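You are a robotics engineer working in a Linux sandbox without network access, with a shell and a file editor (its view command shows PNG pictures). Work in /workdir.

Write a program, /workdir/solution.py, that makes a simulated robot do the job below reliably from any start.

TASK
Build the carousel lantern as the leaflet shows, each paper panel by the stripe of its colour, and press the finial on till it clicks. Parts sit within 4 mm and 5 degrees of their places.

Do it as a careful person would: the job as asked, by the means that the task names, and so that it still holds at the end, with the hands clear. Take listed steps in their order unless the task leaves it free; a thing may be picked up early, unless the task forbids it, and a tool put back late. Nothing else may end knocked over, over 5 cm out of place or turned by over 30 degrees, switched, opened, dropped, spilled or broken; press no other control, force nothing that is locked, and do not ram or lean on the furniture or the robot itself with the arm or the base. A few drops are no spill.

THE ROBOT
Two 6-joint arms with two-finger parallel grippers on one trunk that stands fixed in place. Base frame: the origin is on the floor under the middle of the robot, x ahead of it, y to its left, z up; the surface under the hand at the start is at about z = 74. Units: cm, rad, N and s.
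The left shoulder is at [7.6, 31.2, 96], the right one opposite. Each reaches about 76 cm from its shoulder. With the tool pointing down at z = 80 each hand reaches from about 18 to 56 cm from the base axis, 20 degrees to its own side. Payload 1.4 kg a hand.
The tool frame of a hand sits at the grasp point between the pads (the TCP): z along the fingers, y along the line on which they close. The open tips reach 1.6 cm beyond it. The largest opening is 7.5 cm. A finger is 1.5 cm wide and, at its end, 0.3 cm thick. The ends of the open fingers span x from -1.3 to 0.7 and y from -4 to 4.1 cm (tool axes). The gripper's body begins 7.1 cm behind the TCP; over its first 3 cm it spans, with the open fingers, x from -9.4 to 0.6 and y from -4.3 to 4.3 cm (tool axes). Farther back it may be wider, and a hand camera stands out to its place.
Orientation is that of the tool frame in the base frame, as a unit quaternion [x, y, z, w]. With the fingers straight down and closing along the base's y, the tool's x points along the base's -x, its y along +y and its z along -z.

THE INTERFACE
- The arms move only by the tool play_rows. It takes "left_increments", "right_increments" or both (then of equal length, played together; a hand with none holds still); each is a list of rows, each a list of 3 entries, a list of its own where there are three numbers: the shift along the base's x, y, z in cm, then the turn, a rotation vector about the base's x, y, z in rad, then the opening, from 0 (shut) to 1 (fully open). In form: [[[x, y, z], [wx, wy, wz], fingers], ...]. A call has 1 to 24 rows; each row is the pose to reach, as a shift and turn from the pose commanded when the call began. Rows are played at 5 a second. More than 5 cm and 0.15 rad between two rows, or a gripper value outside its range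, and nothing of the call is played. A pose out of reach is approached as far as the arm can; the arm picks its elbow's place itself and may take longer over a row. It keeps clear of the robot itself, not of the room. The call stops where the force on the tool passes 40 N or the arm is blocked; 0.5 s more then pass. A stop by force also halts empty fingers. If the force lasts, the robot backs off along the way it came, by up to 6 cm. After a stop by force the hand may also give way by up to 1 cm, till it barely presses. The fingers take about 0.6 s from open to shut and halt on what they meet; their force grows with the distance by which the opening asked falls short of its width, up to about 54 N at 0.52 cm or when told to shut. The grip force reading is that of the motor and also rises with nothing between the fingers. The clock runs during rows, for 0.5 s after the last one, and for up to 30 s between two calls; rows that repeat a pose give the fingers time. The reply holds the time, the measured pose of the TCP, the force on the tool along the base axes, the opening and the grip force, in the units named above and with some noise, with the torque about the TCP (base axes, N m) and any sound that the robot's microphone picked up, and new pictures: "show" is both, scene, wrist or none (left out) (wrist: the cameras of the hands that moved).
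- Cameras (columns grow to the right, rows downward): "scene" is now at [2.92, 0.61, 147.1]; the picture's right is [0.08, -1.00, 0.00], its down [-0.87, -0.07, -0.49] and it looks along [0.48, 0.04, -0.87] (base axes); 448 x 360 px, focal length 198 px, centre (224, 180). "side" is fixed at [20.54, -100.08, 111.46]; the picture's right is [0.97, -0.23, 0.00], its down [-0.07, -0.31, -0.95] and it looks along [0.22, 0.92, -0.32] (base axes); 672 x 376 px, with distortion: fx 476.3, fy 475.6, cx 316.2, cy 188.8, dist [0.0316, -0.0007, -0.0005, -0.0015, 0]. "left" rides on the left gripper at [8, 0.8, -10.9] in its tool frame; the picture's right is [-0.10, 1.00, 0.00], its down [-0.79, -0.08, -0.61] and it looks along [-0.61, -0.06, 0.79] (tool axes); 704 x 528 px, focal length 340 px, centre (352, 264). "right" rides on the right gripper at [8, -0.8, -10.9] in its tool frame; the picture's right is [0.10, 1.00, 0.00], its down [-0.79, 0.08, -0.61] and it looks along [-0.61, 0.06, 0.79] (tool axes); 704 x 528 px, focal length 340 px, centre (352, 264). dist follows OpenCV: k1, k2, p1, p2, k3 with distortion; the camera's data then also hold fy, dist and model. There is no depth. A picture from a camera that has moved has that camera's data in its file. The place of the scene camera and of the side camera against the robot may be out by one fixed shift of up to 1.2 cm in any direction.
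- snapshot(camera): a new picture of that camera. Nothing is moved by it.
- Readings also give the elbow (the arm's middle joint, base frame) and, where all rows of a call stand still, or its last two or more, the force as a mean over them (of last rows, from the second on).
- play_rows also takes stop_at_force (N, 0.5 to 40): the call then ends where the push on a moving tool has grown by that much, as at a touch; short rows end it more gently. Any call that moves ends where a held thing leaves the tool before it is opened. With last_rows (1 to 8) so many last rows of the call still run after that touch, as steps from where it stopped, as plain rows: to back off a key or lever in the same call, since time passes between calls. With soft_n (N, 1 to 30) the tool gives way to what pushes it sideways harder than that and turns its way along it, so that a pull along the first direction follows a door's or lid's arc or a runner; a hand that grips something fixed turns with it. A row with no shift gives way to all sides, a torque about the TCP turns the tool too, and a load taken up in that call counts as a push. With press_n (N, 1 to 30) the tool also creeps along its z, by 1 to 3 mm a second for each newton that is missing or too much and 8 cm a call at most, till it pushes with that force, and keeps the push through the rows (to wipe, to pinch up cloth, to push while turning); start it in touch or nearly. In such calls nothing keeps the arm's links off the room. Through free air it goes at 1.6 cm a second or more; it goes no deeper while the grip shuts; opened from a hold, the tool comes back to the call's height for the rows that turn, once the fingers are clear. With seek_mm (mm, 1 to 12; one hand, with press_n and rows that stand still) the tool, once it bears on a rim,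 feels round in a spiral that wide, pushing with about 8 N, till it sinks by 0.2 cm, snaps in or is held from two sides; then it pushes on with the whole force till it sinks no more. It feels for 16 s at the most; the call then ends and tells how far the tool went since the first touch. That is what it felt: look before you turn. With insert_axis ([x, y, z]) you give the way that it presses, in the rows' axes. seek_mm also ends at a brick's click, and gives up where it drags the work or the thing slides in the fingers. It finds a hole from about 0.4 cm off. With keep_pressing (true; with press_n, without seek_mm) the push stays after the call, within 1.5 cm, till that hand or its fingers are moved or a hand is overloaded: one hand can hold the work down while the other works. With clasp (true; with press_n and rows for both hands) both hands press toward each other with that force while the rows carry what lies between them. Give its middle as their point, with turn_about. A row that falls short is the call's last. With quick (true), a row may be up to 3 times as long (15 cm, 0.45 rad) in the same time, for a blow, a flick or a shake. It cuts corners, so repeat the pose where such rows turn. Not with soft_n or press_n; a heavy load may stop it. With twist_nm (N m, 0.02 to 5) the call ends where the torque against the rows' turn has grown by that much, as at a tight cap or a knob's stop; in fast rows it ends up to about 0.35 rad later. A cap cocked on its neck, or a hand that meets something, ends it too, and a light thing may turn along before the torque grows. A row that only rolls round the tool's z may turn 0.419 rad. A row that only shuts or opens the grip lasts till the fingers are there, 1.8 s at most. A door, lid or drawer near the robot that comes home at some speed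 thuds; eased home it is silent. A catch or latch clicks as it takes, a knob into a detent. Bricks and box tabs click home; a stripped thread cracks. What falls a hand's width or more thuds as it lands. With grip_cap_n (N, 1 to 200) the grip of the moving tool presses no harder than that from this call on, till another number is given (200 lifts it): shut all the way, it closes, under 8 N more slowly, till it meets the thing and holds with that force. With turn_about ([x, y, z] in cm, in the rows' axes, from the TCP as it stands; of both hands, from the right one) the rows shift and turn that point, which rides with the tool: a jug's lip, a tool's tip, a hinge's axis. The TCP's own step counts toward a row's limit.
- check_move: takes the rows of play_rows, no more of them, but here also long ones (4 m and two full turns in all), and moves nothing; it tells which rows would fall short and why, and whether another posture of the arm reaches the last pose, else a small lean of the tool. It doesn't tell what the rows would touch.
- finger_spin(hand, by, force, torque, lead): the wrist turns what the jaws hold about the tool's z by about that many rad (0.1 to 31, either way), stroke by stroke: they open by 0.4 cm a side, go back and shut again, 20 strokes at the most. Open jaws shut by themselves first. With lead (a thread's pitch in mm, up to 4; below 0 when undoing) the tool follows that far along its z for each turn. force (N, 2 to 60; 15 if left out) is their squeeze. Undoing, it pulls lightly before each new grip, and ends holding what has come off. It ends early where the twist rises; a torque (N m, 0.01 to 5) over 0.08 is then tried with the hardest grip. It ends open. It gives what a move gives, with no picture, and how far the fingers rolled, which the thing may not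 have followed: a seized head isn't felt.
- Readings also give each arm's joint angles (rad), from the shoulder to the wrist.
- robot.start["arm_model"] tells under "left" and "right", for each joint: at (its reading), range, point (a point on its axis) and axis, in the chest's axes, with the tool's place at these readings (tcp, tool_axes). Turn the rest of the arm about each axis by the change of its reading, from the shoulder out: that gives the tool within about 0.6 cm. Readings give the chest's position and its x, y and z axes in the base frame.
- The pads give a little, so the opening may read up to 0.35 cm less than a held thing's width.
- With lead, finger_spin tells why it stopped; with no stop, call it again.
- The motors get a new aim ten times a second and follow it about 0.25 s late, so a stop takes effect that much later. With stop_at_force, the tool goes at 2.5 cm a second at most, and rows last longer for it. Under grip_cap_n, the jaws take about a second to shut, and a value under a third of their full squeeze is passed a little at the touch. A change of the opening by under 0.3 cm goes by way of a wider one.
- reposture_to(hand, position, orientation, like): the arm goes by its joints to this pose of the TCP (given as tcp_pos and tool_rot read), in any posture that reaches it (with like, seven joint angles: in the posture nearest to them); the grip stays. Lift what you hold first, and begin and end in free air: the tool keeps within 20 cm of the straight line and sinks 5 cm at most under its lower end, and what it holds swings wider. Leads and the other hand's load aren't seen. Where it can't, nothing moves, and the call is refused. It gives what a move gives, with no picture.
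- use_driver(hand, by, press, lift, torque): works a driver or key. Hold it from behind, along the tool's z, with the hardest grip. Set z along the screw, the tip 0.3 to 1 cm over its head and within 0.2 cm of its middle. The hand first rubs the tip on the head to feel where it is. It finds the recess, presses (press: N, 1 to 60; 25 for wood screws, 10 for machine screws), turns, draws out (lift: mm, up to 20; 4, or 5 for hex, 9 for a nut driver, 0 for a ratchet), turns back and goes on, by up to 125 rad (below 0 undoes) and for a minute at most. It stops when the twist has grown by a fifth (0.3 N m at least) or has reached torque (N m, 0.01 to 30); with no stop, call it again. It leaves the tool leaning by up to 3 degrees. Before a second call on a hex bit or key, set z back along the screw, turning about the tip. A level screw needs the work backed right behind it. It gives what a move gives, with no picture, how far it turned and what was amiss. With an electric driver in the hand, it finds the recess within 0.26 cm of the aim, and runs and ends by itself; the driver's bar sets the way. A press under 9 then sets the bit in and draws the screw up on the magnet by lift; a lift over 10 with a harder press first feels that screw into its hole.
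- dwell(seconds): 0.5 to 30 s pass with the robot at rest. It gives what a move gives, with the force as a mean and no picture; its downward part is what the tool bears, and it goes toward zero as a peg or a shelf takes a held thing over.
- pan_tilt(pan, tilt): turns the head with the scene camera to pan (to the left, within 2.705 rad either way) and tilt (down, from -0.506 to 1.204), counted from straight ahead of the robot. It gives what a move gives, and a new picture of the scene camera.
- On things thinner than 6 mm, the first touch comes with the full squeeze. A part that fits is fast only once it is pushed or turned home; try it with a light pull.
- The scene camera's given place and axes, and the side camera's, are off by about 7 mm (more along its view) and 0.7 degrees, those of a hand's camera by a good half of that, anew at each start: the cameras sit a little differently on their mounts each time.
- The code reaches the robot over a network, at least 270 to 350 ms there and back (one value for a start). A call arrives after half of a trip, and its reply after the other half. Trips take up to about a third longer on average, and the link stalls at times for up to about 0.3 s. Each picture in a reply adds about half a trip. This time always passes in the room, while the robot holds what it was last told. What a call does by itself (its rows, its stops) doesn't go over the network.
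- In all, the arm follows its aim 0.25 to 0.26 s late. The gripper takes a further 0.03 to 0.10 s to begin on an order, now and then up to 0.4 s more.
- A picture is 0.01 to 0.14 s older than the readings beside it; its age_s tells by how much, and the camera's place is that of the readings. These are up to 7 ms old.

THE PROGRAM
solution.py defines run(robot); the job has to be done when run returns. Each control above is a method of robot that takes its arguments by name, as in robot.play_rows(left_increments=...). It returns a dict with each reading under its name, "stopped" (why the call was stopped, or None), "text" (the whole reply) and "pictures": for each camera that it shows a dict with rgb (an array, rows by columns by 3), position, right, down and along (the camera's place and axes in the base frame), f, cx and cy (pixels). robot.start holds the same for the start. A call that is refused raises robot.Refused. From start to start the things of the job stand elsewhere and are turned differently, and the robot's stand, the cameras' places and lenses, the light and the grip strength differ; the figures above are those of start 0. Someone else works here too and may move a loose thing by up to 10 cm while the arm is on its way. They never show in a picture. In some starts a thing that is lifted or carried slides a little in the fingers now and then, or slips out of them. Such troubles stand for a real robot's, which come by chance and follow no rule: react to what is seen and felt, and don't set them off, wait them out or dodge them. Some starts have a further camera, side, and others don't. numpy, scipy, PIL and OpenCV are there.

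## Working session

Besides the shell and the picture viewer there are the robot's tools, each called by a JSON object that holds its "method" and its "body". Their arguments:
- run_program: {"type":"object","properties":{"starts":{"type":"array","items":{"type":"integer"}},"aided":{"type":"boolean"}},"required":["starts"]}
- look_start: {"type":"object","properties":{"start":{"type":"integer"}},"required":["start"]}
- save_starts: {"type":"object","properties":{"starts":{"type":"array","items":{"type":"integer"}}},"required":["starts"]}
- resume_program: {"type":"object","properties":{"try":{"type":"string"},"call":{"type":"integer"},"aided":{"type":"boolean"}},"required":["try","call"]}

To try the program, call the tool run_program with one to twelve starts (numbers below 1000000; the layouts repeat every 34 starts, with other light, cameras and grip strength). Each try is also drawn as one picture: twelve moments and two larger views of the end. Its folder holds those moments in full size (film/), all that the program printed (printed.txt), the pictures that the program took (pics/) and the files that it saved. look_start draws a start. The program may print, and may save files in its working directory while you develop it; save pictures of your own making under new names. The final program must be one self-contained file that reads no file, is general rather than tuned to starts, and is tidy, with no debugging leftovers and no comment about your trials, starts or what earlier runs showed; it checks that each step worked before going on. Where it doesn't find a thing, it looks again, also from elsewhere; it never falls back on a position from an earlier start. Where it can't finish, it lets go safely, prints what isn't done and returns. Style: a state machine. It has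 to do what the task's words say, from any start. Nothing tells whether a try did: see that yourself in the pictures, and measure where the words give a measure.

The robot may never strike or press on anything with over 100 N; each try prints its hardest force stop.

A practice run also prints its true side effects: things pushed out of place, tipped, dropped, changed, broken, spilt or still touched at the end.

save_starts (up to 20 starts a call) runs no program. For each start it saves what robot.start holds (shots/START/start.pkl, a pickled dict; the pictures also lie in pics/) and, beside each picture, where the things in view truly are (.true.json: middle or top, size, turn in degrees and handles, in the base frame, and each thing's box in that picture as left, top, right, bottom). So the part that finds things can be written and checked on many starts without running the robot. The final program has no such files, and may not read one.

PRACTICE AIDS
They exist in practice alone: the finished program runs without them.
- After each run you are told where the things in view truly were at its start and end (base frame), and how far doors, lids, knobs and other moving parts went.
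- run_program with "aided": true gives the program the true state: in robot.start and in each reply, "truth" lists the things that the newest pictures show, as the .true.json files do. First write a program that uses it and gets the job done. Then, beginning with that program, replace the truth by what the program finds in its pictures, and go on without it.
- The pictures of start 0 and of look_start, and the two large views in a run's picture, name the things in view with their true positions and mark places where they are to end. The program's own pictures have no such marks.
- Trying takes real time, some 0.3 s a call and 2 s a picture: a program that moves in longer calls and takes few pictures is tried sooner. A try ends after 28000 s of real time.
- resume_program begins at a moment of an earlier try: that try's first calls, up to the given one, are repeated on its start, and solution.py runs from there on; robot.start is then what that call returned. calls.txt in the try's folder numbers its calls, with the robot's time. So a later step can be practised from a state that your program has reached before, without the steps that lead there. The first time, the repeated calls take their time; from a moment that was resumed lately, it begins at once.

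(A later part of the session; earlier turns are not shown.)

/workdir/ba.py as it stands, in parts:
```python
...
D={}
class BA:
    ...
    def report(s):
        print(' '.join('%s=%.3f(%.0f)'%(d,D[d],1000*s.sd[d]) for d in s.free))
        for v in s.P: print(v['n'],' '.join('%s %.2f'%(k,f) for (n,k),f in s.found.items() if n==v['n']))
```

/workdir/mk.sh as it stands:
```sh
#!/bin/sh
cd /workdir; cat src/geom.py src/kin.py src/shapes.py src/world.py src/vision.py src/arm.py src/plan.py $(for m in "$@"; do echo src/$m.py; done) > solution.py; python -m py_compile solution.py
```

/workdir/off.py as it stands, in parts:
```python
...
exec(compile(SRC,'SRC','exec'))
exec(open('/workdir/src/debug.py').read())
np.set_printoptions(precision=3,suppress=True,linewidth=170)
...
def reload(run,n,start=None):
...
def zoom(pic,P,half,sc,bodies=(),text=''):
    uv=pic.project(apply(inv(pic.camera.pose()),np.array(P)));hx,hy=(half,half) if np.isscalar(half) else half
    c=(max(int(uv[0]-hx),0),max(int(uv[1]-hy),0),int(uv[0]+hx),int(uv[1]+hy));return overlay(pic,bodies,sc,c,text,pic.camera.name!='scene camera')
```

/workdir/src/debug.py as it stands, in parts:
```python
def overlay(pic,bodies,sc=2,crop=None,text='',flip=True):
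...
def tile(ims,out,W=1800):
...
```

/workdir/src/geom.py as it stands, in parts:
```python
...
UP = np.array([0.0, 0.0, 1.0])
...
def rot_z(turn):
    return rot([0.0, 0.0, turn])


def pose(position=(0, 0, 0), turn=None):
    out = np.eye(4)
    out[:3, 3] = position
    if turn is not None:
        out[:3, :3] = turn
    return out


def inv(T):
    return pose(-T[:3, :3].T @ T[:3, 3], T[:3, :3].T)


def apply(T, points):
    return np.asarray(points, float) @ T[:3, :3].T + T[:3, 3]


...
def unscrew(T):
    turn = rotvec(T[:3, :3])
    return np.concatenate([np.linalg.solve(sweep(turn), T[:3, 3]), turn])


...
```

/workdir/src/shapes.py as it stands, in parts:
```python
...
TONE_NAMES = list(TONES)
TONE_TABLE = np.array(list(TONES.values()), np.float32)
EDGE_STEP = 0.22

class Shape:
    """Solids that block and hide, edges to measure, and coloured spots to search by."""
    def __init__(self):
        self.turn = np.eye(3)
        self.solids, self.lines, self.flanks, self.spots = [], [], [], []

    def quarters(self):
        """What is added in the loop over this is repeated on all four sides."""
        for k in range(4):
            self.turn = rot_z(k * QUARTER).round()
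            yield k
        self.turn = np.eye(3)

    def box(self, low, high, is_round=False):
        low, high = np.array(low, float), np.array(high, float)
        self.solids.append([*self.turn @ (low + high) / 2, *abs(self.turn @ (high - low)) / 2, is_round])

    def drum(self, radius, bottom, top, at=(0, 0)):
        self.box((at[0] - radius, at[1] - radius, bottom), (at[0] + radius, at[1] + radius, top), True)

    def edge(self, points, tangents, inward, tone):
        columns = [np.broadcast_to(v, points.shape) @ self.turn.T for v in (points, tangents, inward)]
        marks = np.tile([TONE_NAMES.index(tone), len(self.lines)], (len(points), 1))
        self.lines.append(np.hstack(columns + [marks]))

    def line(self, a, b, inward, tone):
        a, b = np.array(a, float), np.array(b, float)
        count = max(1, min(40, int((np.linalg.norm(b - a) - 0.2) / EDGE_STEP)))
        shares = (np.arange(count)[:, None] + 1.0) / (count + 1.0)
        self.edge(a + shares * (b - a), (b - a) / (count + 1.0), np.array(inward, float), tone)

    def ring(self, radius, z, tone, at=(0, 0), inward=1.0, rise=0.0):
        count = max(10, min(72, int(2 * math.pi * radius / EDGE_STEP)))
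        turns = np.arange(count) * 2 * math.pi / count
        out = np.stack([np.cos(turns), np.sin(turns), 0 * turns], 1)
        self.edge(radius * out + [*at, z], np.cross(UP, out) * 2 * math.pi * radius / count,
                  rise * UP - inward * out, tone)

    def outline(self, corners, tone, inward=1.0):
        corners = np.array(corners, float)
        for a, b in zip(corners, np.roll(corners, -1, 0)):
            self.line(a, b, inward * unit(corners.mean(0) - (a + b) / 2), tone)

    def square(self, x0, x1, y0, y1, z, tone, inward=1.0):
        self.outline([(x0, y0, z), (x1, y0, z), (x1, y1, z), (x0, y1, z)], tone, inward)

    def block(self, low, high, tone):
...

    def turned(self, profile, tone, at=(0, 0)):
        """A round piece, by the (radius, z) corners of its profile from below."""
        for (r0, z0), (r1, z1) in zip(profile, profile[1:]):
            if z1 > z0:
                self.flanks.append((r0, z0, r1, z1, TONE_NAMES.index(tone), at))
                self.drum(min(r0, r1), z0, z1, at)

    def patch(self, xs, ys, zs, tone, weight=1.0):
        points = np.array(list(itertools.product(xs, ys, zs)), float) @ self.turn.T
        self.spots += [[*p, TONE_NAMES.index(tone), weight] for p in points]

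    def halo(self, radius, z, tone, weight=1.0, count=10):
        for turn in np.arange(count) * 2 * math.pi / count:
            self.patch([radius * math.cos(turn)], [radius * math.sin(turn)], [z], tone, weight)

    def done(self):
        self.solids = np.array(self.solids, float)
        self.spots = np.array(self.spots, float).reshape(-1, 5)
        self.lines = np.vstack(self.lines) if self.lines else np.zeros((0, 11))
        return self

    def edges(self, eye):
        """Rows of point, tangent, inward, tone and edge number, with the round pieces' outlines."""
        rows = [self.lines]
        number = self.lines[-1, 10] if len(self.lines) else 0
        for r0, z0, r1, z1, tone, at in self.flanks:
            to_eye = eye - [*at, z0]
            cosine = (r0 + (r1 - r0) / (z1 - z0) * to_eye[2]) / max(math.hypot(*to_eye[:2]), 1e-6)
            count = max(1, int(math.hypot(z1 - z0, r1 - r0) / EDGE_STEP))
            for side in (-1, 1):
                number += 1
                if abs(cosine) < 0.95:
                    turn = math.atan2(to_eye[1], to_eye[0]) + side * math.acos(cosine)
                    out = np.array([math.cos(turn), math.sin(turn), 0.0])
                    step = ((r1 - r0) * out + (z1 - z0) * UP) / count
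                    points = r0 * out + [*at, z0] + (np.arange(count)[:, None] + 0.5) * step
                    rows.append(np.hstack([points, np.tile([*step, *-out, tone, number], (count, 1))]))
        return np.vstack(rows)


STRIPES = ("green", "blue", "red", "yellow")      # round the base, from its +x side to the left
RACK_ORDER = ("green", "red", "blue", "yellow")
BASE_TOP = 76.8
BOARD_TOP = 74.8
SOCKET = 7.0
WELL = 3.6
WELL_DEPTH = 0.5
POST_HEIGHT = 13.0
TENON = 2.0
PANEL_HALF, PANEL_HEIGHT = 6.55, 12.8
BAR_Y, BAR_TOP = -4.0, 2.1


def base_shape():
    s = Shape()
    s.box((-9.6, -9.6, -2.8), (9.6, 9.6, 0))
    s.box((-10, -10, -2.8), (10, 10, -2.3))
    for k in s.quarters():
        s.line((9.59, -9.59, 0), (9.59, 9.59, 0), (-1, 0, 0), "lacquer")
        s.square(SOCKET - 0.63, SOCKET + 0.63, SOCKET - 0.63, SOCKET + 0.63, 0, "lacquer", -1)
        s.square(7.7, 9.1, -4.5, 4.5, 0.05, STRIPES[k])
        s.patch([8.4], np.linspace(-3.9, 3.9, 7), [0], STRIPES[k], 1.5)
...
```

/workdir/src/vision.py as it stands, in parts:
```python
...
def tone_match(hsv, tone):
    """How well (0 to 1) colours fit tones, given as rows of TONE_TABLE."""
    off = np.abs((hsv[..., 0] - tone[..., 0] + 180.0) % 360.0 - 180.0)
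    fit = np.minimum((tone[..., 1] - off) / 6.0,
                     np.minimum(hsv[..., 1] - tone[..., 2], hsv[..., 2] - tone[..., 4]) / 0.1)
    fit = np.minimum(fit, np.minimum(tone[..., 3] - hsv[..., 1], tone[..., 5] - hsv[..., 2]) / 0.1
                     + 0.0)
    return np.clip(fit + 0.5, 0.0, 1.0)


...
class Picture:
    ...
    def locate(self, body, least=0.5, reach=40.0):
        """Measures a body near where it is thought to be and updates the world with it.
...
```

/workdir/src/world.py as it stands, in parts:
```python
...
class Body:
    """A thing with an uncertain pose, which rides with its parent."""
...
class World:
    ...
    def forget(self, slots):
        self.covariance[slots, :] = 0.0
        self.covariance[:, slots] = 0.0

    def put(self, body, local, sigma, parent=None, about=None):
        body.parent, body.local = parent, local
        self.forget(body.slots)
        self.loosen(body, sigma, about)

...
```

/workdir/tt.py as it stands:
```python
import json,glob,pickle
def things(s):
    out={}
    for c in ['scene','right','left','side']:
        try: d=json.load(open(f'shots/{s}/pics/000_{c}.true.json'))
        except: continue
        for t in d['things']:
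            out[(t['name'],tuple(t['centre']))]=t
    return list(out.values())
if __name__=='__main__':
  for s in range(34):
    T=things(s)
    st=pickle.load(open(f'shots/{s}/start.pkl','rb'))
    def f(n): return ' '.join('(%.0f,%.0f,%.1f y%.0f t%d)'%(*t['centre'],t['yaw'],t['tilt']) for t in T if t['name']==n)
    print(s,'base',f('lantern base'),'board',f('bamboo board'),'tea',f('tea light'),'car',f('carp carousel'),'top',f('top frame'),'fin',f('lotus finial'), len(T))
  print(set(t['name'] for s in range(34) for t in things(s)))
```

View /workdir/v/a.png

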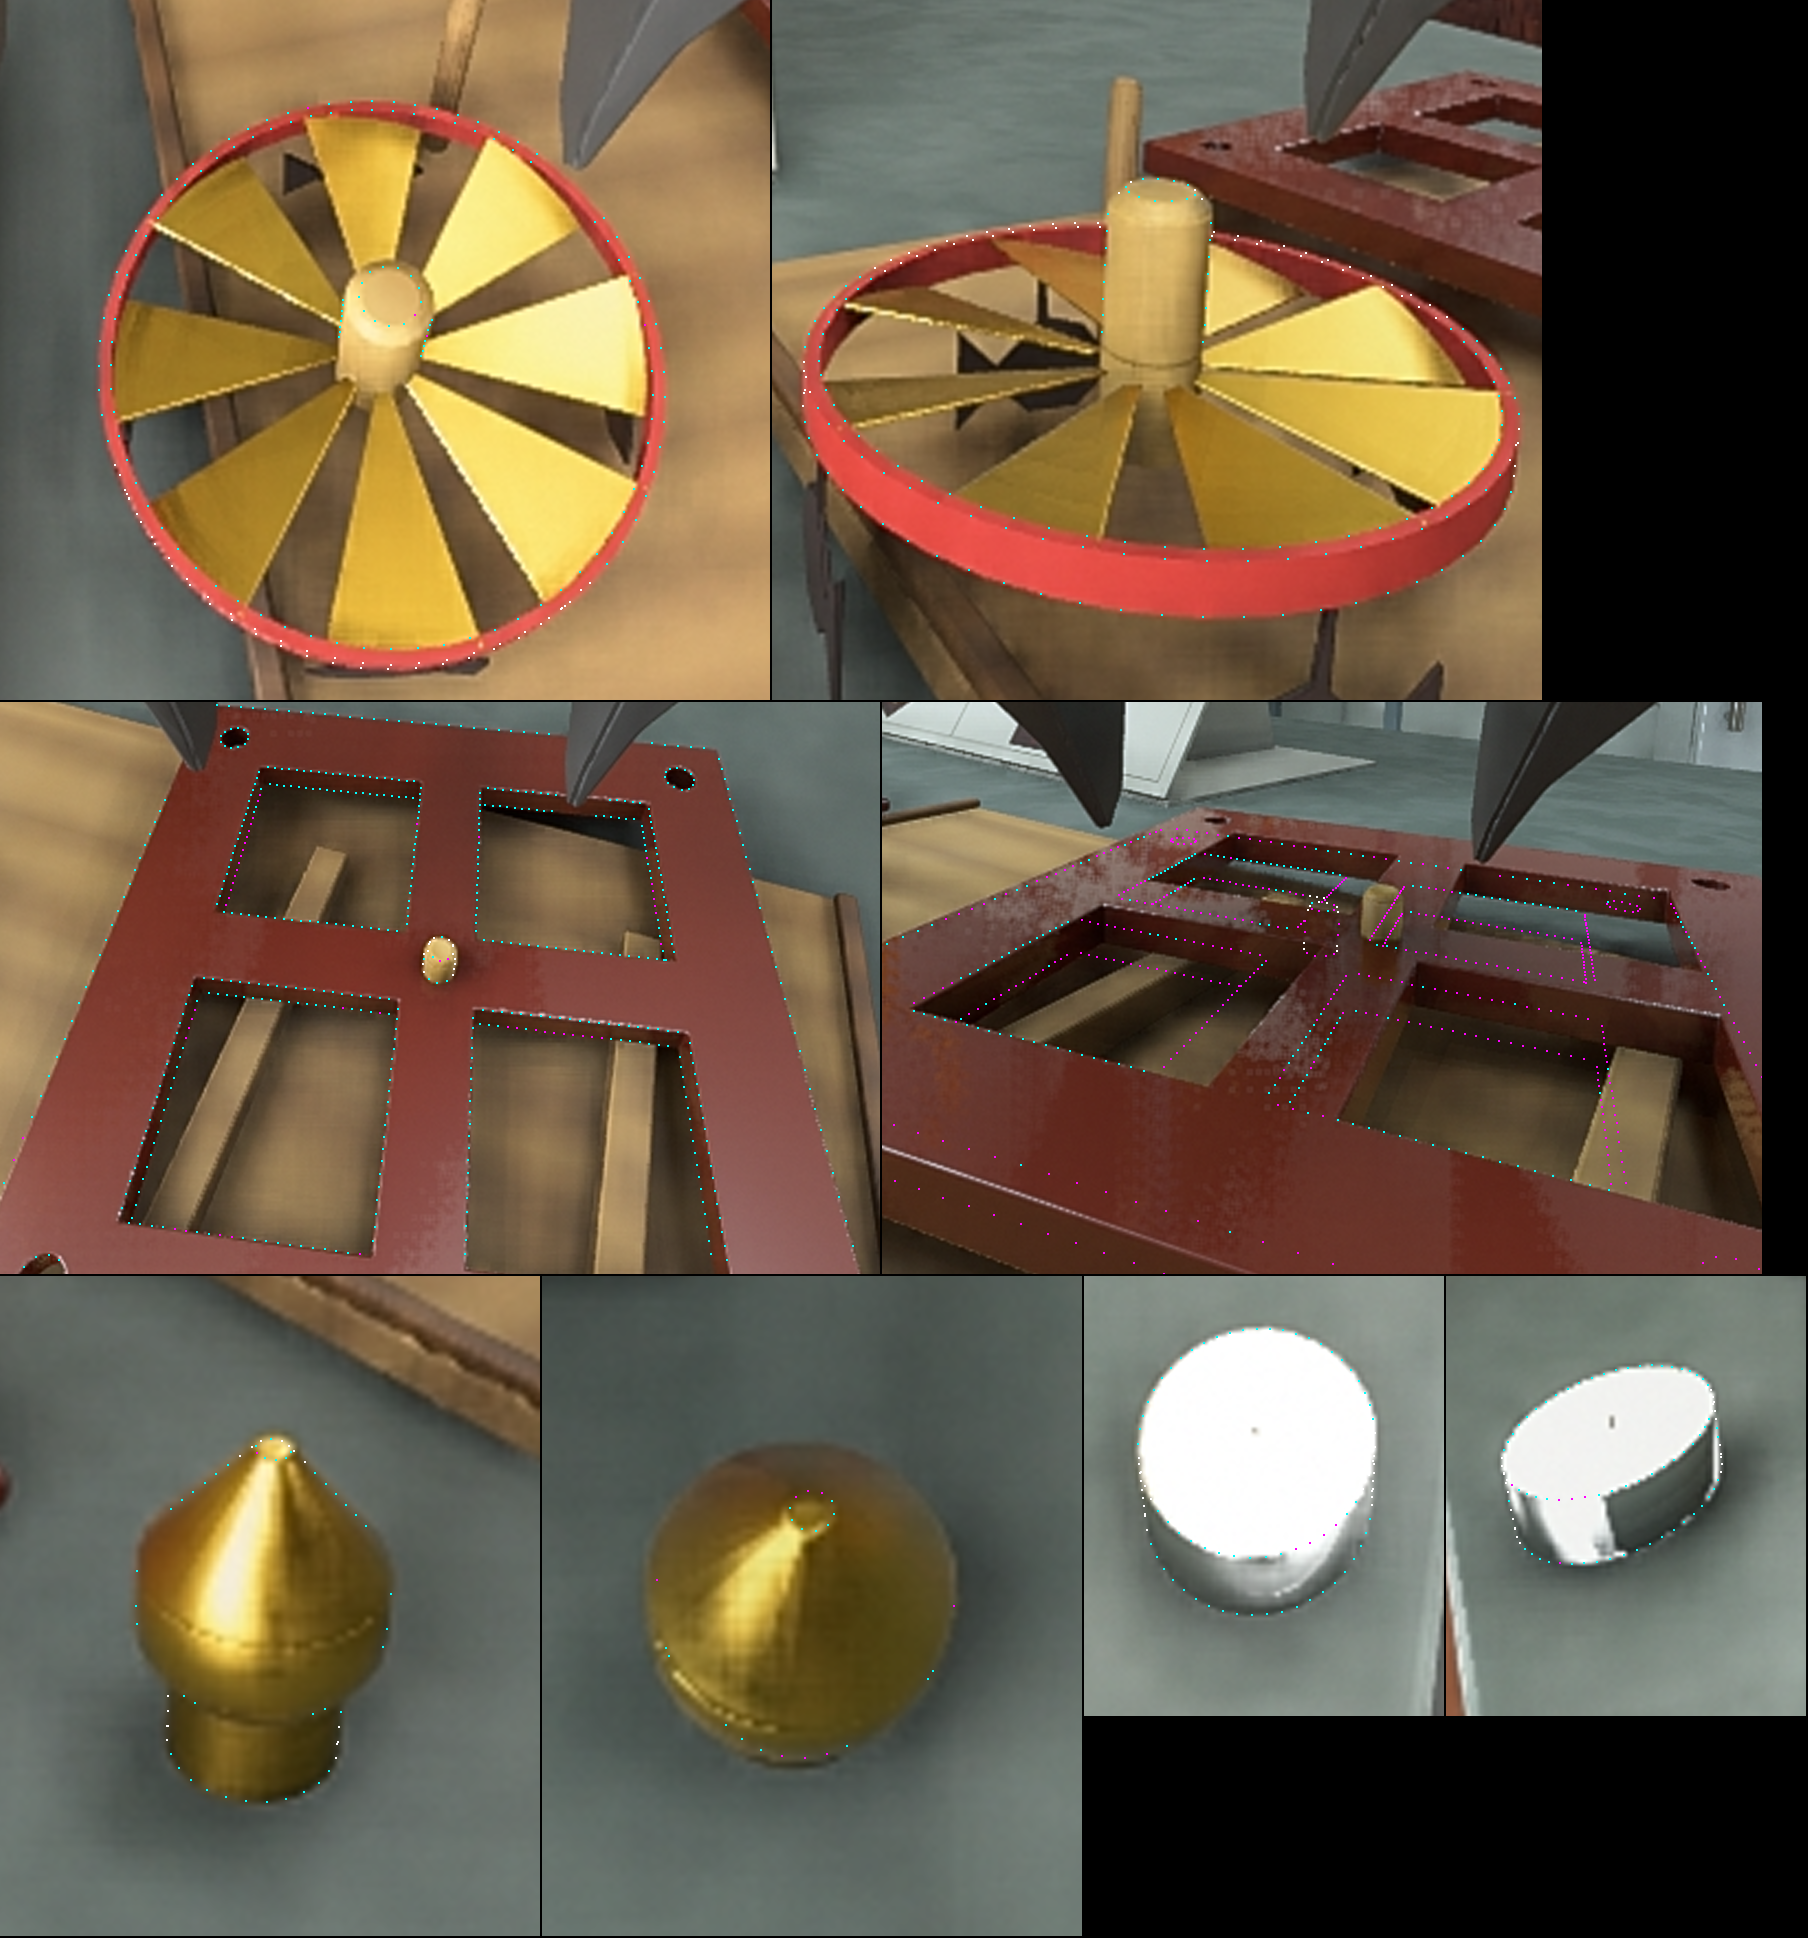

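```bash
cd /workdir && python - <<'E'
import tt
for s in range(34):
    T=tt.things(s)
    def f(n,z=1,y=0): return ' '.join('(%.0f,%.0f'%tuple(t['centre'][:2])+(',%.1f'%t['centre'][2] if z else '')+(' y%.0f'%((t['yaw']+90+180)%360-180) if y else '')+(' t%d'%t['tilt'] if t['tilt']>2 else '')+')' for t in T if t['name']==n)
    print(s,'B',f('lantern base',0,1),'R',f('bamboo board',0,1),'T',f('tea light'),'C',f('carp carousel'),'F',f('top frame',0,1),'N',f('lotus finial'))
E
```

```text
0 B (43,-11 y-4) R (42,20 y0) T (55,20,75.3 t17) (24,23,74.9) C (41,-30,77.6) F (49,-48 y-165) N (28,-21,76.0)
1 B (45,-6 y-19) R (46,24 y0) T (44,15,75.7) (29,-10,74.9) C (51,-28,79.9) F (47,-49 y-154) N (41,-31,76.8)
2 B (42,-3 y177) R (39,-34 y3) T (32,16,75.7) (25,42,74.9) C (43,-24,79.9) F (43,-44 y114) N (31,-20,76.8)
3 B (32,-2 y-7) R (42,30 y0) T (26,21,74.9) (54,8,74.9) C (46,-24,79.9) F (49,-40 y172) N (29,-28,76.8)
4 B (46,-0 y174) R (46,-35 y6) T (43,18,75.7) (30,24,74.9) C (49,-24,79.9) F (45,-49 y-64 t5) N (34,-28,76.8)
5 B (49,-3 y-7) R (46,30 y0) T (30,48,74.9) (31,20,74.9) C (53,-24,79.9) F (55,-47 y58 t5) N (31,-22,76.0)
6 B (42,-4 y-180) R (46,24 y0) T (32,22,74.9) (72,18,74.9) C (54,-23,77.2 t7) F (47,-50 y67 t5) N (35,-26,76.8)
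7 B (46,-18 y-3) R (46,14 y0) T (29,17,74.9) (36,36,74.9) C (43,-38,77.6) F (49,-59 y59) N (30,-37,76.0)
8 B (52,-10 y2) R (52,20 y0) T (44,43,74.9) (34,-3,74.9) C (50,-34,77.6) F (53,-55 y117 t5) N (38,-18,76.0)
9 B (36,-8 y-106) R (42,24 y0) T (25,34,74.9) (29,28,75.7) C (46,-29,79.9) F (34,-50 y-33 t5) N (31,-23,76.8)
10 B (48,-10 y2) R (46,20 y0) T (30,-15,74.9) (38,41,74.9) C (48,-33,79.9) F (44,-54 y-121) N (33,-22,76.0)
11 B (43,-10 y-9) R (40,-42 y-5) T (28,16,75.4 t21) (57,20,74.9) C (52,-34,77.6 t5) F (36,-53 y139 t5) N (31,-34,76.8)
12 B (40,-2 y-177) R (46,30 y0) T (30,20,74.9) (31,31,74.9) C (52,-23,79.9) F (52,-42 y132) N (37,-27,76.8)
13 B (45,-3 y-13) R (52,30 y0) T (47,19,75.7) (66,4,74.9) C (56,-24,79.9) F (51,-48 y119 t5) N (47,-27,76.8)
14 B (50,-2 y-173) R (47,30 y-4) T (61,36,75.6 t27) (34,6,74.9) C (49,-22,79.9) F (52,-47 y118 t5) N (35,-20,76.8)
15 B (50,-6 y1) R (47,-39 y-1) T (32,-10,74.9) (31,13,74.9) C (56,-27,77.8 t6) F (46,-48 y-96) N (39,-20,76.0)
16 B (34,3 y178) R (42,-28 y0) T (26,18,74.9) (25,30,74.9) C (51,-9,77.2 t6) F (37,-36 y-172) N (33,-21,76.8)
17 B (40,-12 y-76) R (46,-42 y1) T (56,-15,74.9) (30,13,74.9) C (50,-32,79.9) F (38,-49 y66) N (36,-31,76.8)
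18 B (49,-8 y-9) R (45,-39 y0) T (30,8,74.9) (33,-15,74.9) C (44,-28,77.6) F (45,-50 y91) N (28,-26,75.4 t90)
19 B (41,-14 y-93) R (46,20 y12) T (33,17,75.4 t18) (64,15,74.9) C (50,-35,79.9) F (49,-58 y97 t5) N (35,-35,76.8)
20 B (44,-14 y-4) R (42,-44 y0) T (25,-18,74.9) (25,26,74.9) C (46,-33,79.9) F (39,-54 y137) N (25,-30,76.0)
21 B (33,-2 y20) R (36,30 y0) T (20,31,74.9) (60,42,74.9) C (43,-23,79.9) F (37,-49 y-67 t5) N (21,-20,76.0)
22 B (49,-5 y5) R (44,-36 y4) T (30,19,74.9) (74,38,74.9) C (53,-24,77.8) F (51,-50 y-7 t5) N (44,-22,76.8)
23 B (42,-0 y9) R (42,30 y0) T (24,-12,74.9) (26,21,74.9) C (44,-23,79.9) F (41,-46 y-28 t5) N (30,-13,75.4 t90)
24 B (53,-17 y-16) R (52,14 y0) T (70,20,74.9) (46,37,74.9) C (47,-42,77.6) F (46,-62 y-54 t5) N (38,-39,76.8)
25 B (44,-8 y6) R (42,24 y0) T (22,26,74.9) (24,12,74.9) C (44,-28,79.9) F (37,-50 y142 t5) N (34,-24,76.8)
26 B (48,-4 y-2) R (50,-34 y0) T (36,13,74.9) (71,28,74.9) C (54,-23,79.9) F (53,-47 y50 t5) N (43,-30,76.8)
27 B (33,-10 y-88) R (42,20 y0) T (32,40,74.9) (60,16,74.9) C (41,-32,77.8 t3) F (49,-55 y-96 t5) N (26,-25,76.0)
28 B (45,-12 y-178) R (46,20 y-3) T (33,27,75.6 t27) (30,-20,74.9) C (47,-32,79.9) F (39,-52 y-73) N (32,-31,76.8)
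29 B (47,-16 y-6) R (46,14 y0) T (62,15,74.9) (39,2,75.7) C (51,-38,79.9) F (50,-58 y92) N (31,-23,76.0)
30 B (55,-3 y-10) R (48,-34 y-6) T (36,-3,74.9) (36,18,74.9) C (53,-24,79.9) F (44,-40 y167) N (44,-19,76.8)
31 B (49,-7 y178) R (47,-38 y-1) T (33,-2,74.9) (30,30,74.9) C (52,-28,79.9) F (53,-51 y-2 t5) N (31,-18,76.0)
32 B (42,-10 y2) R (42,20 y0) T (37,9,75.7) (25,28,74.9) C (43,-31,77.6) F (39,-51 y-125) N (26,-21,76.0)
33 B (44,-6 y9) R (46,24 y0) T (66,24,74.9) (28,16,74.9) C (46,-26,77.8) F (42,-45 y171) N (30,-31,76.0)
```

```bash
cd /workdir && python - <<'E'
import tt,numpy as np,math
for s in range(34):
    T=tt.things(s);bs=[t for t in T if t['name']=='bamboo board'];c=[t for t in T if t['name']=='carp carousel'][0];f=[t for t in T if t['name']=='top frame'][0]
    for b in bs:
        if b['centre'][1]<0:
            a=math.radians(b['yaw']+90);R=np.array([[math.cos(a),math.sin(a)],[-math.sin(a),math.cos(a)]])
            print(s,b['centre'],b['size'],b['yaw'],'car',(R@(np.array(c['centre'][:2])-b['centre'][:2])).round(1),c['foot_top_z'],'frame',(R@(np.array(f['centre'][:2])-b['centre'][:2])).round(1),f['foot_top_z'])
E
cat > t2.py <<'E'
exec(open('off.py').read())
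r='runs/009_start0';ims=[]
for n in (2,11,15,16,13,6):
    p,B=reload(r,n);ims.append(overlay(p,[],.85,None,str(n)))
tile(ims,'v/a.png')
E
python t2.py
```

```text
2 [39.3, -34.2, 77.3] [33.0, 25.0, 6.6] -87.0 car [ 4.6 10.5] [77.1, 82.8] frame [  3. -10.] [75.7, 77.5]
4 [46.0, -34.6, 77.3] [33.0, 25.0, 6.6] -84.0 car [ 4.5 10.5] [77.1, 82.8] frame [ -2.3 -14.6] [74.4, 78.2]
11 [40.4, -41.9, 77.3] [33.0, 25.0, 6.6] -95.0 car [10.7  8.9] [74.2, 81.0] frame [ -3.2 -11.7] [74.6, 78.5]
15 [47.0, -38.8, 77.3] [33.0, 25.0, 6.6] -91.0 car [ 9.  11.6] [74.5, 81.2] frame [-0.8 -9.1] [75.7, 77.5]
16 [41.5, -28.5, 77.3] [33.0, 25.0, 6.6] -90.0 car [ 9.4 19.5] [73.7, 80.8] frame [-4.8 -7.5] [75.7, 77.5]
17 [45.6, -42.4, 77.3] [33.0, 25.0, 6.6] -89.0 car [ 4.6 10.5] [77.1, 82.8] frame [-7.3 -6.9] [75.7, 77.5]
18 [44.9, -39.3, 77.3] [33.0, 25.0, 6.6] -90.0 car [-1.4 11. ] [74.8, 80.5] frame [  0.1 -10.3] [75.7, 77.5]
20 [41.5, -43.5, 77.3] [33.0, 25.0, 6.6] -90.0 car [ 4.5 10.5] [77.1, 82.8] frame [ -2.5 -10.3] [75.7, 77.5]
22 [44.4, -36.4, 77.3] [33.0, 25.0, 6.6] -86.0 car [ 9.6 12.1] [74.7, 80.9] frame [  5.2 -14.2] [74.5, 78.1]
26 [49.5, -33.8, 77.3] [33.0, 25.0, 6.6] -90.0 car [ 4.6 10.5] [77.1, 82.8] frame [  3.1 -12.9] [74.5, 78.4]
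30 [47.7, -34.4, 77.3] [33.0, 25.0, 6.6] -96.0 car [ 4.4 10.5] [77.1, 82.8] frame [-3.4 -5.5] [75.7, 77.5]
31 [47.0, -38.3, 77.3] [33.0, 25.0, 6.6] -91.0 car [ 4.4 10.5] [77.1, 82.8] frame [  5.9 -12.8] [74.8, 78.2]
```

View /workdir/v/a.png

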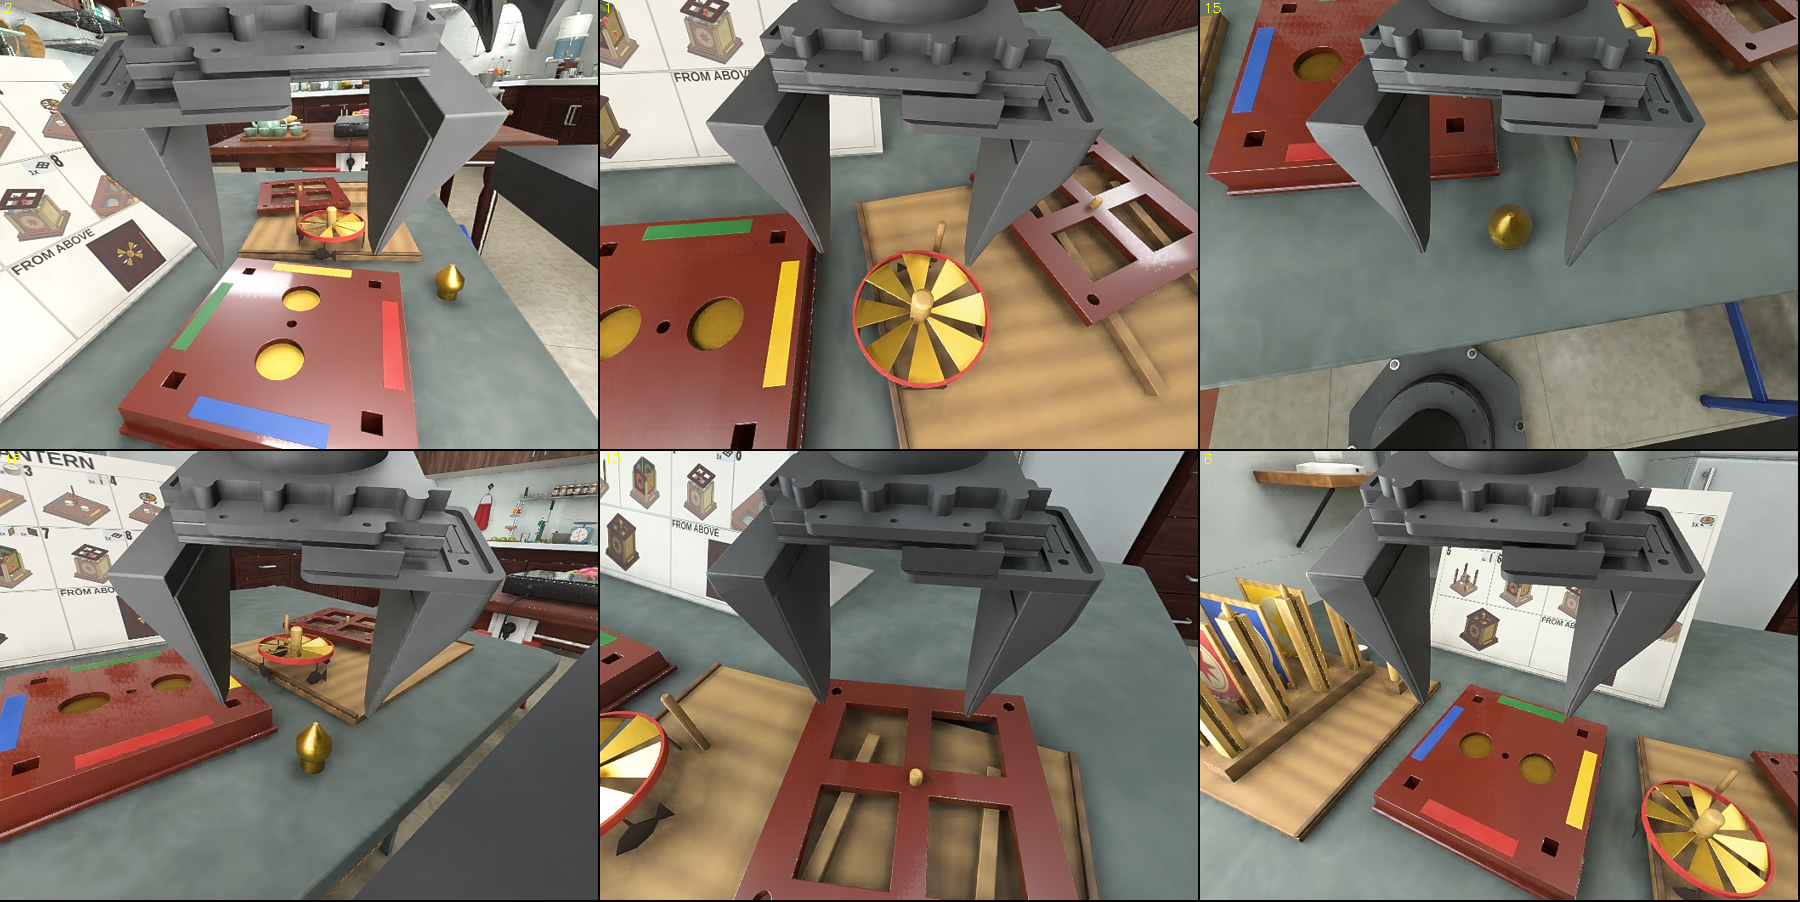

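```bash
cd /workdir && python - <<'E'
s=open('src/shapes.py').read()
a=s.index('    def turned(self');b=s.index('    def patch(')
s=s[:a]+'''    def turned(self, profile, tone, at=(0, 0)):
        """A round piece, by the (radius, z) corners of its profile from below."""
        self.rounds.append((np.array(profile, float), TONE_NAMES.index(tone), np.array([*at, 0.0])))
        for (r0, z0), (r1, z1) in zip(profile, profile[1:]):
            if z1 > z0:
                self.drum(min(r0, r1), z0, z1, at)

'''+s[b:]
s=s.replace("self.solids, self.lines, self.flanks, self.spots = [], [], [], []","self.solids, self.lines, self.rounds, self.spots = [], [], [], []")
a=s.index('    def edges(self');
s=s[:a]+'''    def edges(self, eye):
        """Rows of point, tangent, inward, tone and edge number, with the round pieces' outlines."""
        rows = [self.lines]
        number = self.lines[-1, 10] if len(self.lines) else 0
        for profile, tone, at in self.rounds:
            for part in silhouette(profile, eye - at):
                number += 1
                rows.append(np.hstack([part[:, :3] + at, part[:, 3:], np.tile([tone, number], (len(part), 1))]))
        return np.vstack(rows)


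def silhouette(profile, eye):
    """The lines and arcs where a round piece turns away from the eye: point, tangent and inward."""
    bearing, apart = math.atan2(eye[1], eye[0]), max(math.hypot(eye[0], eye[1]), 1e-6)
    rise = np.diff(profile, axis=0)
    cosines = (profile[:-1, 0] + rise[:, 0] * (eye[2] - profile[:-1, 1]) / np.maximum(rise[:, 1], 1e-9)) / apart
    limits = np.arccos(np.clip(cosines, -1.0, 1.0))
    normals = rise[:, ::-1] * [1.0, -1.0] / np.linalg.norm(rise, axis=1)[:, None]
    for side in (-1, 1):
        for k, (radius, z) in enumerate(profile[:-1]):
            if abs(cosines[k]) < 0.95:
                out = rot_z(bearing + side * limits[k])[:, 0]
                count = max(1, int(np.linalg.norm(rise[k]) / FINE_STEP))
                step = (rise[k, 0] * out + rise[k, 1] * UP) / count
                points = radius * out + z * UP + (np.arange(count)[:, None] + 0.5) * step
                yield np.hstack([points, np.tile([*step, *-out], (count, 1))])
            count = int(abs(limits[k] - limits[k - 1]) * radius / FINE_STEP + 0.5)
            if k > 0 and count and normals[k] @ rise[k - 1] > 0:
                step = (limits[k] - limits[k - 1]) / count
                turns = bearing + side * (limits[k - 1] + (np.arange(count) + 0.5) * step)
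                out = np.stack([np.cos(turns), np.sin(turns), 0 * turns], 1)
                normal = normals[k] + normals[k - 1]
                yield np.hstack([radius * out + z * UP, np.cross(UP, out) * radius * step,
                                 -normal[0] * out - normal[1] * UP])


STRIPES = ("green", "blue", "red", "yellow")      # round the base, from its +x side to the left
RACK_ORDER = ("green", "red", "blue", "yellow")
RACK_SLOTS = (-8.7, -2.9, 2.9, 8.7)
BASE_TOP = 76.8
BOARD_TOP = 74.8
SOCKET = 7.0
WELL = 3.6
WELL_DEPTH = 0.5
POST_HEIGHT = 13.0
TENON = 2.0
SPINDLE_HEIGHT = 9.1
PANEL_HALF, PANEL_HEIGHT = 6.55, 12.8
FRAME_THICKNESS = 0.8
BAR_Y, PANEL_Y = -4.0, 8.5
SPINDLE_AT, PEG_AT, PEG_HEIGHT = (8.7, -11.5), (4.5, 10.5), 5.8


def base_shape():
    s = Shape()
    s.box((-9.6, -9.6, -2.8), (9.6, 9.6, 0))
    s.box((-10, -10, -2.8), (10, 10, -2.3))
    for k in s.quarters():
        s.line((9.59, -9.59, 0), (9.59, 9.59, 0), (-1, 0, 0), "lacquer")
        s.square(SOCKET - 0.63, SOCKET + 0.63, SOCKET - 0.63, SOCKET + 0.63, 0, "lacquer", -1)
        s.square(7.7, 9.1, -4.5, 4.5, 0.05, STRIPES[k])
        s.patch([8.4], np.linspace(-3.9, 3.9, 7), [0], STRIPES[k], 1.5)
        s.patch([8.6], [-8.6, -6, 6], [0], "lacquer", 0.7)
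        s.patch([6.3], [-4, 0, 4], [0], "lacquer", 0.7)
        s.patch([11.3], [-8, -4, 0, 4, 8], [-2.8], "lacquer", -0.5)
    for y in (-WELL, WELL):
        s.ring(1.9, 0, "lacquer", (0, y), -1)
    s.ring(0.43, 0, "lacquer", (0, 0), -1)
    return s.done()


def board_shape():
    s = Shape()
    s.block((-12.5, -16.5, -0.8), (12.5, 16.5, 0), "bamboo")
    for y in (-16.5, 16.0):
        s.block((-12.5, y, 0), (12.5, y + 0.5, 0.32), "bamboo")
    return s


def rack_shape():
    s = board_shape()
    s.block((-10.7, BAR_Y - 1.6, 0), (10.7, BAR_Y + 1.6, TENON), "bamboo")
    s.block((SPINDLE_AT[0] - 1.2, SPINDLE_AT[1] - 1.2, 0), (SPINDLE_AT[0] + 1.2, SPINDLE_AT[1] + 1.2, TENON), "bamboo")
    s.patch(np.linspace(-11, 11, 6), [-15, -11, -8], [0], "bamboo", 0.5)
    s.patch([-11.5], [-3, 2, 7, 12, 15], [0], "bamboo", 0.5)
    s.patch([-14], np.linspace(-15, 15, 7), [-0.8], "bamboo", -0.5)
    s.patch(np.linspace(-11, 11, 6), [-18], [-0.8], "bamboo", -0.5)
    for x, y, side in itertools.product(RACK_SLOTS, (PANEL_Y - 4.5, PANEL_Y + 4.5), (-0.56, 0.56)):
        s.block((x + side - 0.25, y - 0.8, 0), (x + side + 0.25, y + 0.8, 2.5), "bamboo")
    return s.done()


def tray_shape():
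    s = board_shape()
    for y in (-11.5, -3.5):
        s.block((-9, y - 0.5, 0), (9, y + 0.5, 0.9), "bamboo")
    s.turned([(0.3, 0), (0.3, PEG_HEIGHT), (0, PEG_HEIGHT)], "bamboo", PEG_AT)
    s.patch(np.linspace(-11, 11, 6), np.linspace(-15, 15, 7), [0], "bamboo", 0.5)
    s.patch([-14, 14], np.linspace(-15, 15, 7), [-0.8], "bamboo", -0.7)
    s.patch(np.linspace(-11, 11, 6), [-18, 18], [-0.8], "bamboo", -0.7)
    return s.done()


def post_shape():
    """Grooved on its +x and -y faces; the origin is on the shoulder above the tenon."""
    s = Shape()
    s.block((-0.9, -0.9, 0), (0.9, 0.9, POST_HEIGHT), "bamboo")
    for side in (-1, 1):
        s.line((0.9, 0.25 * side, 0), (0.9, 0.25 * side, POST_HEIGHT), (0, side, 0), "bamboo")
        s.line((0.25 * side, -0.9, 0), (0.25 * side, -0.9, POST_HEIGHT), (side, 0, 0), "bamboo")
    s.block((-0.6, -0.6, -TENON), (0.6, 0.6, 0), "bamboo")
    s.turned([(0.35, POST_HEIGHT), (0.35, POST_HEIGHT + 0.85), (0.13, POST_HEIGHT + 1.3)], "bamboo")
    s.patch([0], [0], np.linspace(1, 12, 8), "bamboo")
    return s.done()


def panel_shape(colour):
    """It faces along x; the origin is in the middle of its lower edge."""
    s = Shape()
    s.block((-0.17, -PANEL_HALF, 0), (0.17, PANEL_HALF, PANEL_HEIGHT), "bamboo")
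    for x in (-0.17, 0.17):
        s.outline([(x, -5.76, 0.82), (x, 5.76, 0.82), (x, 5.76, 12.0), (x, -5.76, 12.0)], colour)
    s.patch([0], [-5.1, -3.9, 3.9, 5.1], [1.4, 2.6, 10.2, 11.4], colour)
    return s.done()


def spindle_shape():
    s = Shape()
    s.turned([(0, -TENON), (0.4, -TENON), (0.4, 0), (0.8, 0), (0.8, 2.95), (0.3, 3.55), (0.3, 8.87),
              (0.17, SPINDLE_HEIGHT), (0, SPINDLE_HEIGHT)], "bamboo")
    s.patch([0], [0], np.linspace(0.5, 8.5, 8), "bamboo")
    return s.done()


def light_shape():
    s = Shape()
    s.turned([(0, 0), (1.8, 0), (1.8, 1.57)], "any")
    s.ring(1.8, 1.57, "white")
    s.halo(0.5, 1.57, "white", count=4)
    s.halo(1.2, 1.57, "white", count=8)
    s.halo(3.2, 1.0, "white", -1.0, 12)
    return s.done()


def carousel_shape():
    """The origin is where it bears on the spindle, level with the ring's upper rim."""
    s = Shape()
    s.drum(4.45, -0.5, -0.2)
    s.ring(4.7, 0, "red", rise=-1.0)
    s.ring(4.5, 0, "red", inward=-1.0)
    s.turned([(0, -0.6), (4.7, -0.6), (4.7, 0)], "red")
    s.solids.pop()
    s.turned([(0.7, 0), (0.7, 1.95), (0.47, 2.2), (0, 2.2)], "bamboo")
    s.halo(4.6, -0.1, "red", 1.0, 16)
    s.halo(3.0, -0.2, "gold", 0.7, 16)
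    s.halo(6.2, -0.2, "red", -0.4, 12)
    return s.done()


def frame_shape():
    """The origin is in the middle of its underside."""
    s, top = Shape(), FRAME_THICKNESS
    for _ in s.quarters():
        s.box((5.9, -8.4, 0), (8.4, 8.4, top))
        s.box((0, -0.9, 0), (5.9, 0.9, top))
        for z, rise in ((0, 1), (top, -1)):
            s.line((8.4, -8.4, z), (8.4, 8.4, z), (-1, 0, rise), "lacquer")
            s.square(0.9, 5.9, 0.9, 5.9, z, "lacquer", -1)
            s.ring(0.43, z, "lacquer", (SOCKET, SOCKET), -1)
        s.patch([7.2], [-7.8, -5, -2.5, 0, 2.5, 5], [top], "lacquer")
        s.patch([2.2, 4.2], [0], [top], "lacquer")
        s.patch([2.6, 4.2], [2.6, 4.2], [top], "lacquer", -0.7)
        s.patch([10], [-7, -2.5, 2.5, 7], [0.4], "lacquer", -0.7)
    s.turned([(0.39, top), (0.39, top + 0.85), (0.29, top + 1.0), (0, top + 1.0)], "bamboo")
    return s.done()


def finial_shape():
    s = Shape()
    s.turned([(0, 0), (1.0, 0), (1.0, 1.2), (1.28, 1.55), (1.4, 2.05), (1.33, 2.45), (0.18, 4.0), (0, 4.0)], "gold")
    s.halo(0.7, 2.2, "gold", count=6)
    s.patch([0], [0], [0.6, 1.4, 3.2], "gold")
    s.halo(3.0, 1.6, "gold", -0.7, 12)
    return s.done()


def blocks_shape(*blocks):
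    s = Shape()
    for low, high in blocks:
        s.box(low, high)
    return s.done()
'''
s=s.replace("EDGE_STEP = 0.22","EDGE_STEP, FINE_STEP = 0.22, 0.14")
open('src/shapes.py','w').write(s)
s=open('src/debug.py').read().replace('BAR_TOP','2.05');open('src/debug.py','w').write(s)
s=open('src/vision.py').read().replace("""tone[..., 5] - hsv[..., 2]) / 0.1
                     + 0.0)""","tone[..., 5] - hsv[..., 2]) / 0.1)");open('src/vision.py','w').write(s)
E
cat > t4.py <<'E'
exec(open('ba.py').read())
D.update(y0=-11.5,y1=-3.5,L=9,w=.5,h=.9,pr=.3,c0=1.0,c1=1.2,b0=1.28,bz0=1.55,bz1=2.05,b2=1.33,bz2=2.45,tr=.18)
def tray():
    d=type('d',(),D);s=board_shape()
    for y in (d.y0,d.y1): s.block((-d.L,y-d.w,0),(d.L,y+d.w,d.h),'bamboo')
    s.turned([(d.pr,0),(d.pr,5.8),(0,5.8)],'bamboo',PEG_AT);return s.done()
def fin():
    d=type('d',(),D);s=Shape();s.turned([(0,0),(d.c0,0),(d.c0,d.c1),(d.b0,d.bz0),(1.4,d.bz1),(d.b2,d.bz2),(d.tr,4),(0,4)],'gold');return s.done()
r='runs/009_start0';ims=[]
for name,f,ns,free,T,sig,h,sc in (('tray',tray,(11,13,16,2),'y0 y1 L w h pr',pose([41.5,-41,74.8]),[.5,.5,.01,.001,.001,.02],(350,264),1.2),
   ('finial',fin,(16,15,2),'c0 c1 b0 bz0 bz1 b2 bz2 tr',pose([27.7,-20.6,74]),[.3,.3,.01,.001,.001,.001],(45,55),5)):
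    b=BA([(r,n) for n in ns],{name:f},free.split(),{name:sig},(.4,.01));b.T[name]=T.copy();b.T0[name]=T.copy()
    for v in b.P:
        p=v['p'];w=p.world;q=v['B'].setdefault(name,None) or Body(w,name);v['B'][name]=q;q.shape=f();w.put(q,T.copy(),[.8,.8,.5,.015,.015,.015]);w.forget(p.camera.slots);w.forget(p.camera.parent.slots)
        print(v['n'],p.locate(q,0),unscrew(inv(T)@q.pose()),end='; ');v['C']=T@inv(q.pose())@p.camera.pose()
    print()
    for wd in (6,6,5,4,4,3,3,2.5,2,2,1.5,1.5,1.2,1,1,.8,.8): b.step(wd)
    b.report();print(b.T[name][:3,3]);ims+=[zoom(v['p'],apply(b.T[name],[0,0,2*(name=='finial')]),h,sc,[v['B'][name]]) for v in b.P[:2]]
tile(ims,'v/a.png')
E
time python t4.py
```

```text
11 0.49382837966727855 [-0.217 -1.012 -0.29   0.002  0.007  0.046]; 13 0.5396401721634176 [-0.064 -2.055 -1.087 -0.043 -0.012  0.006]; 16 0.8466351468919516 [-0.344 -1.885  0.304  0.     0.008  0.045]; 2 0.6785797324196008 [-0.552 -0.898 -1.283  0.01   0.032  0.037]; 
y0=-11.284(20) y1=-3.232(24) L=9.103(31) w=0.467(6) h=0.827(20) pr=0.268(8)
11 tray 0.51
13 tray 0.71
16 tray 0.89
2 tray 0.68
[ 41.504 -42.43   74.799]
16 0.8964614009068137 [-0.957  0.376  0.374  0.     0.001  0.   ]; 15 0.17159126946533612 [ 1.094  1.223  0.158 -0.     0.002  0.   ]; 2 0.3599201310663087 [-1.6    0.565 -0.267 -0.002 -0.004 -0.   ]; 
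c0=1.005(18) c1=1.200(146) b0=1.296(42) bz0=1.462(64) bz1=2.045(145) b2=1.415(46) bz2=2.501(79) tr=0.244(61)
16 finial 0.91
15 finial 0.11
2 finial 0.33
[ 27.561 -20.24   74.   ]
real	0m5.246s
user	0m7.104s
sys	0m0.249s
```

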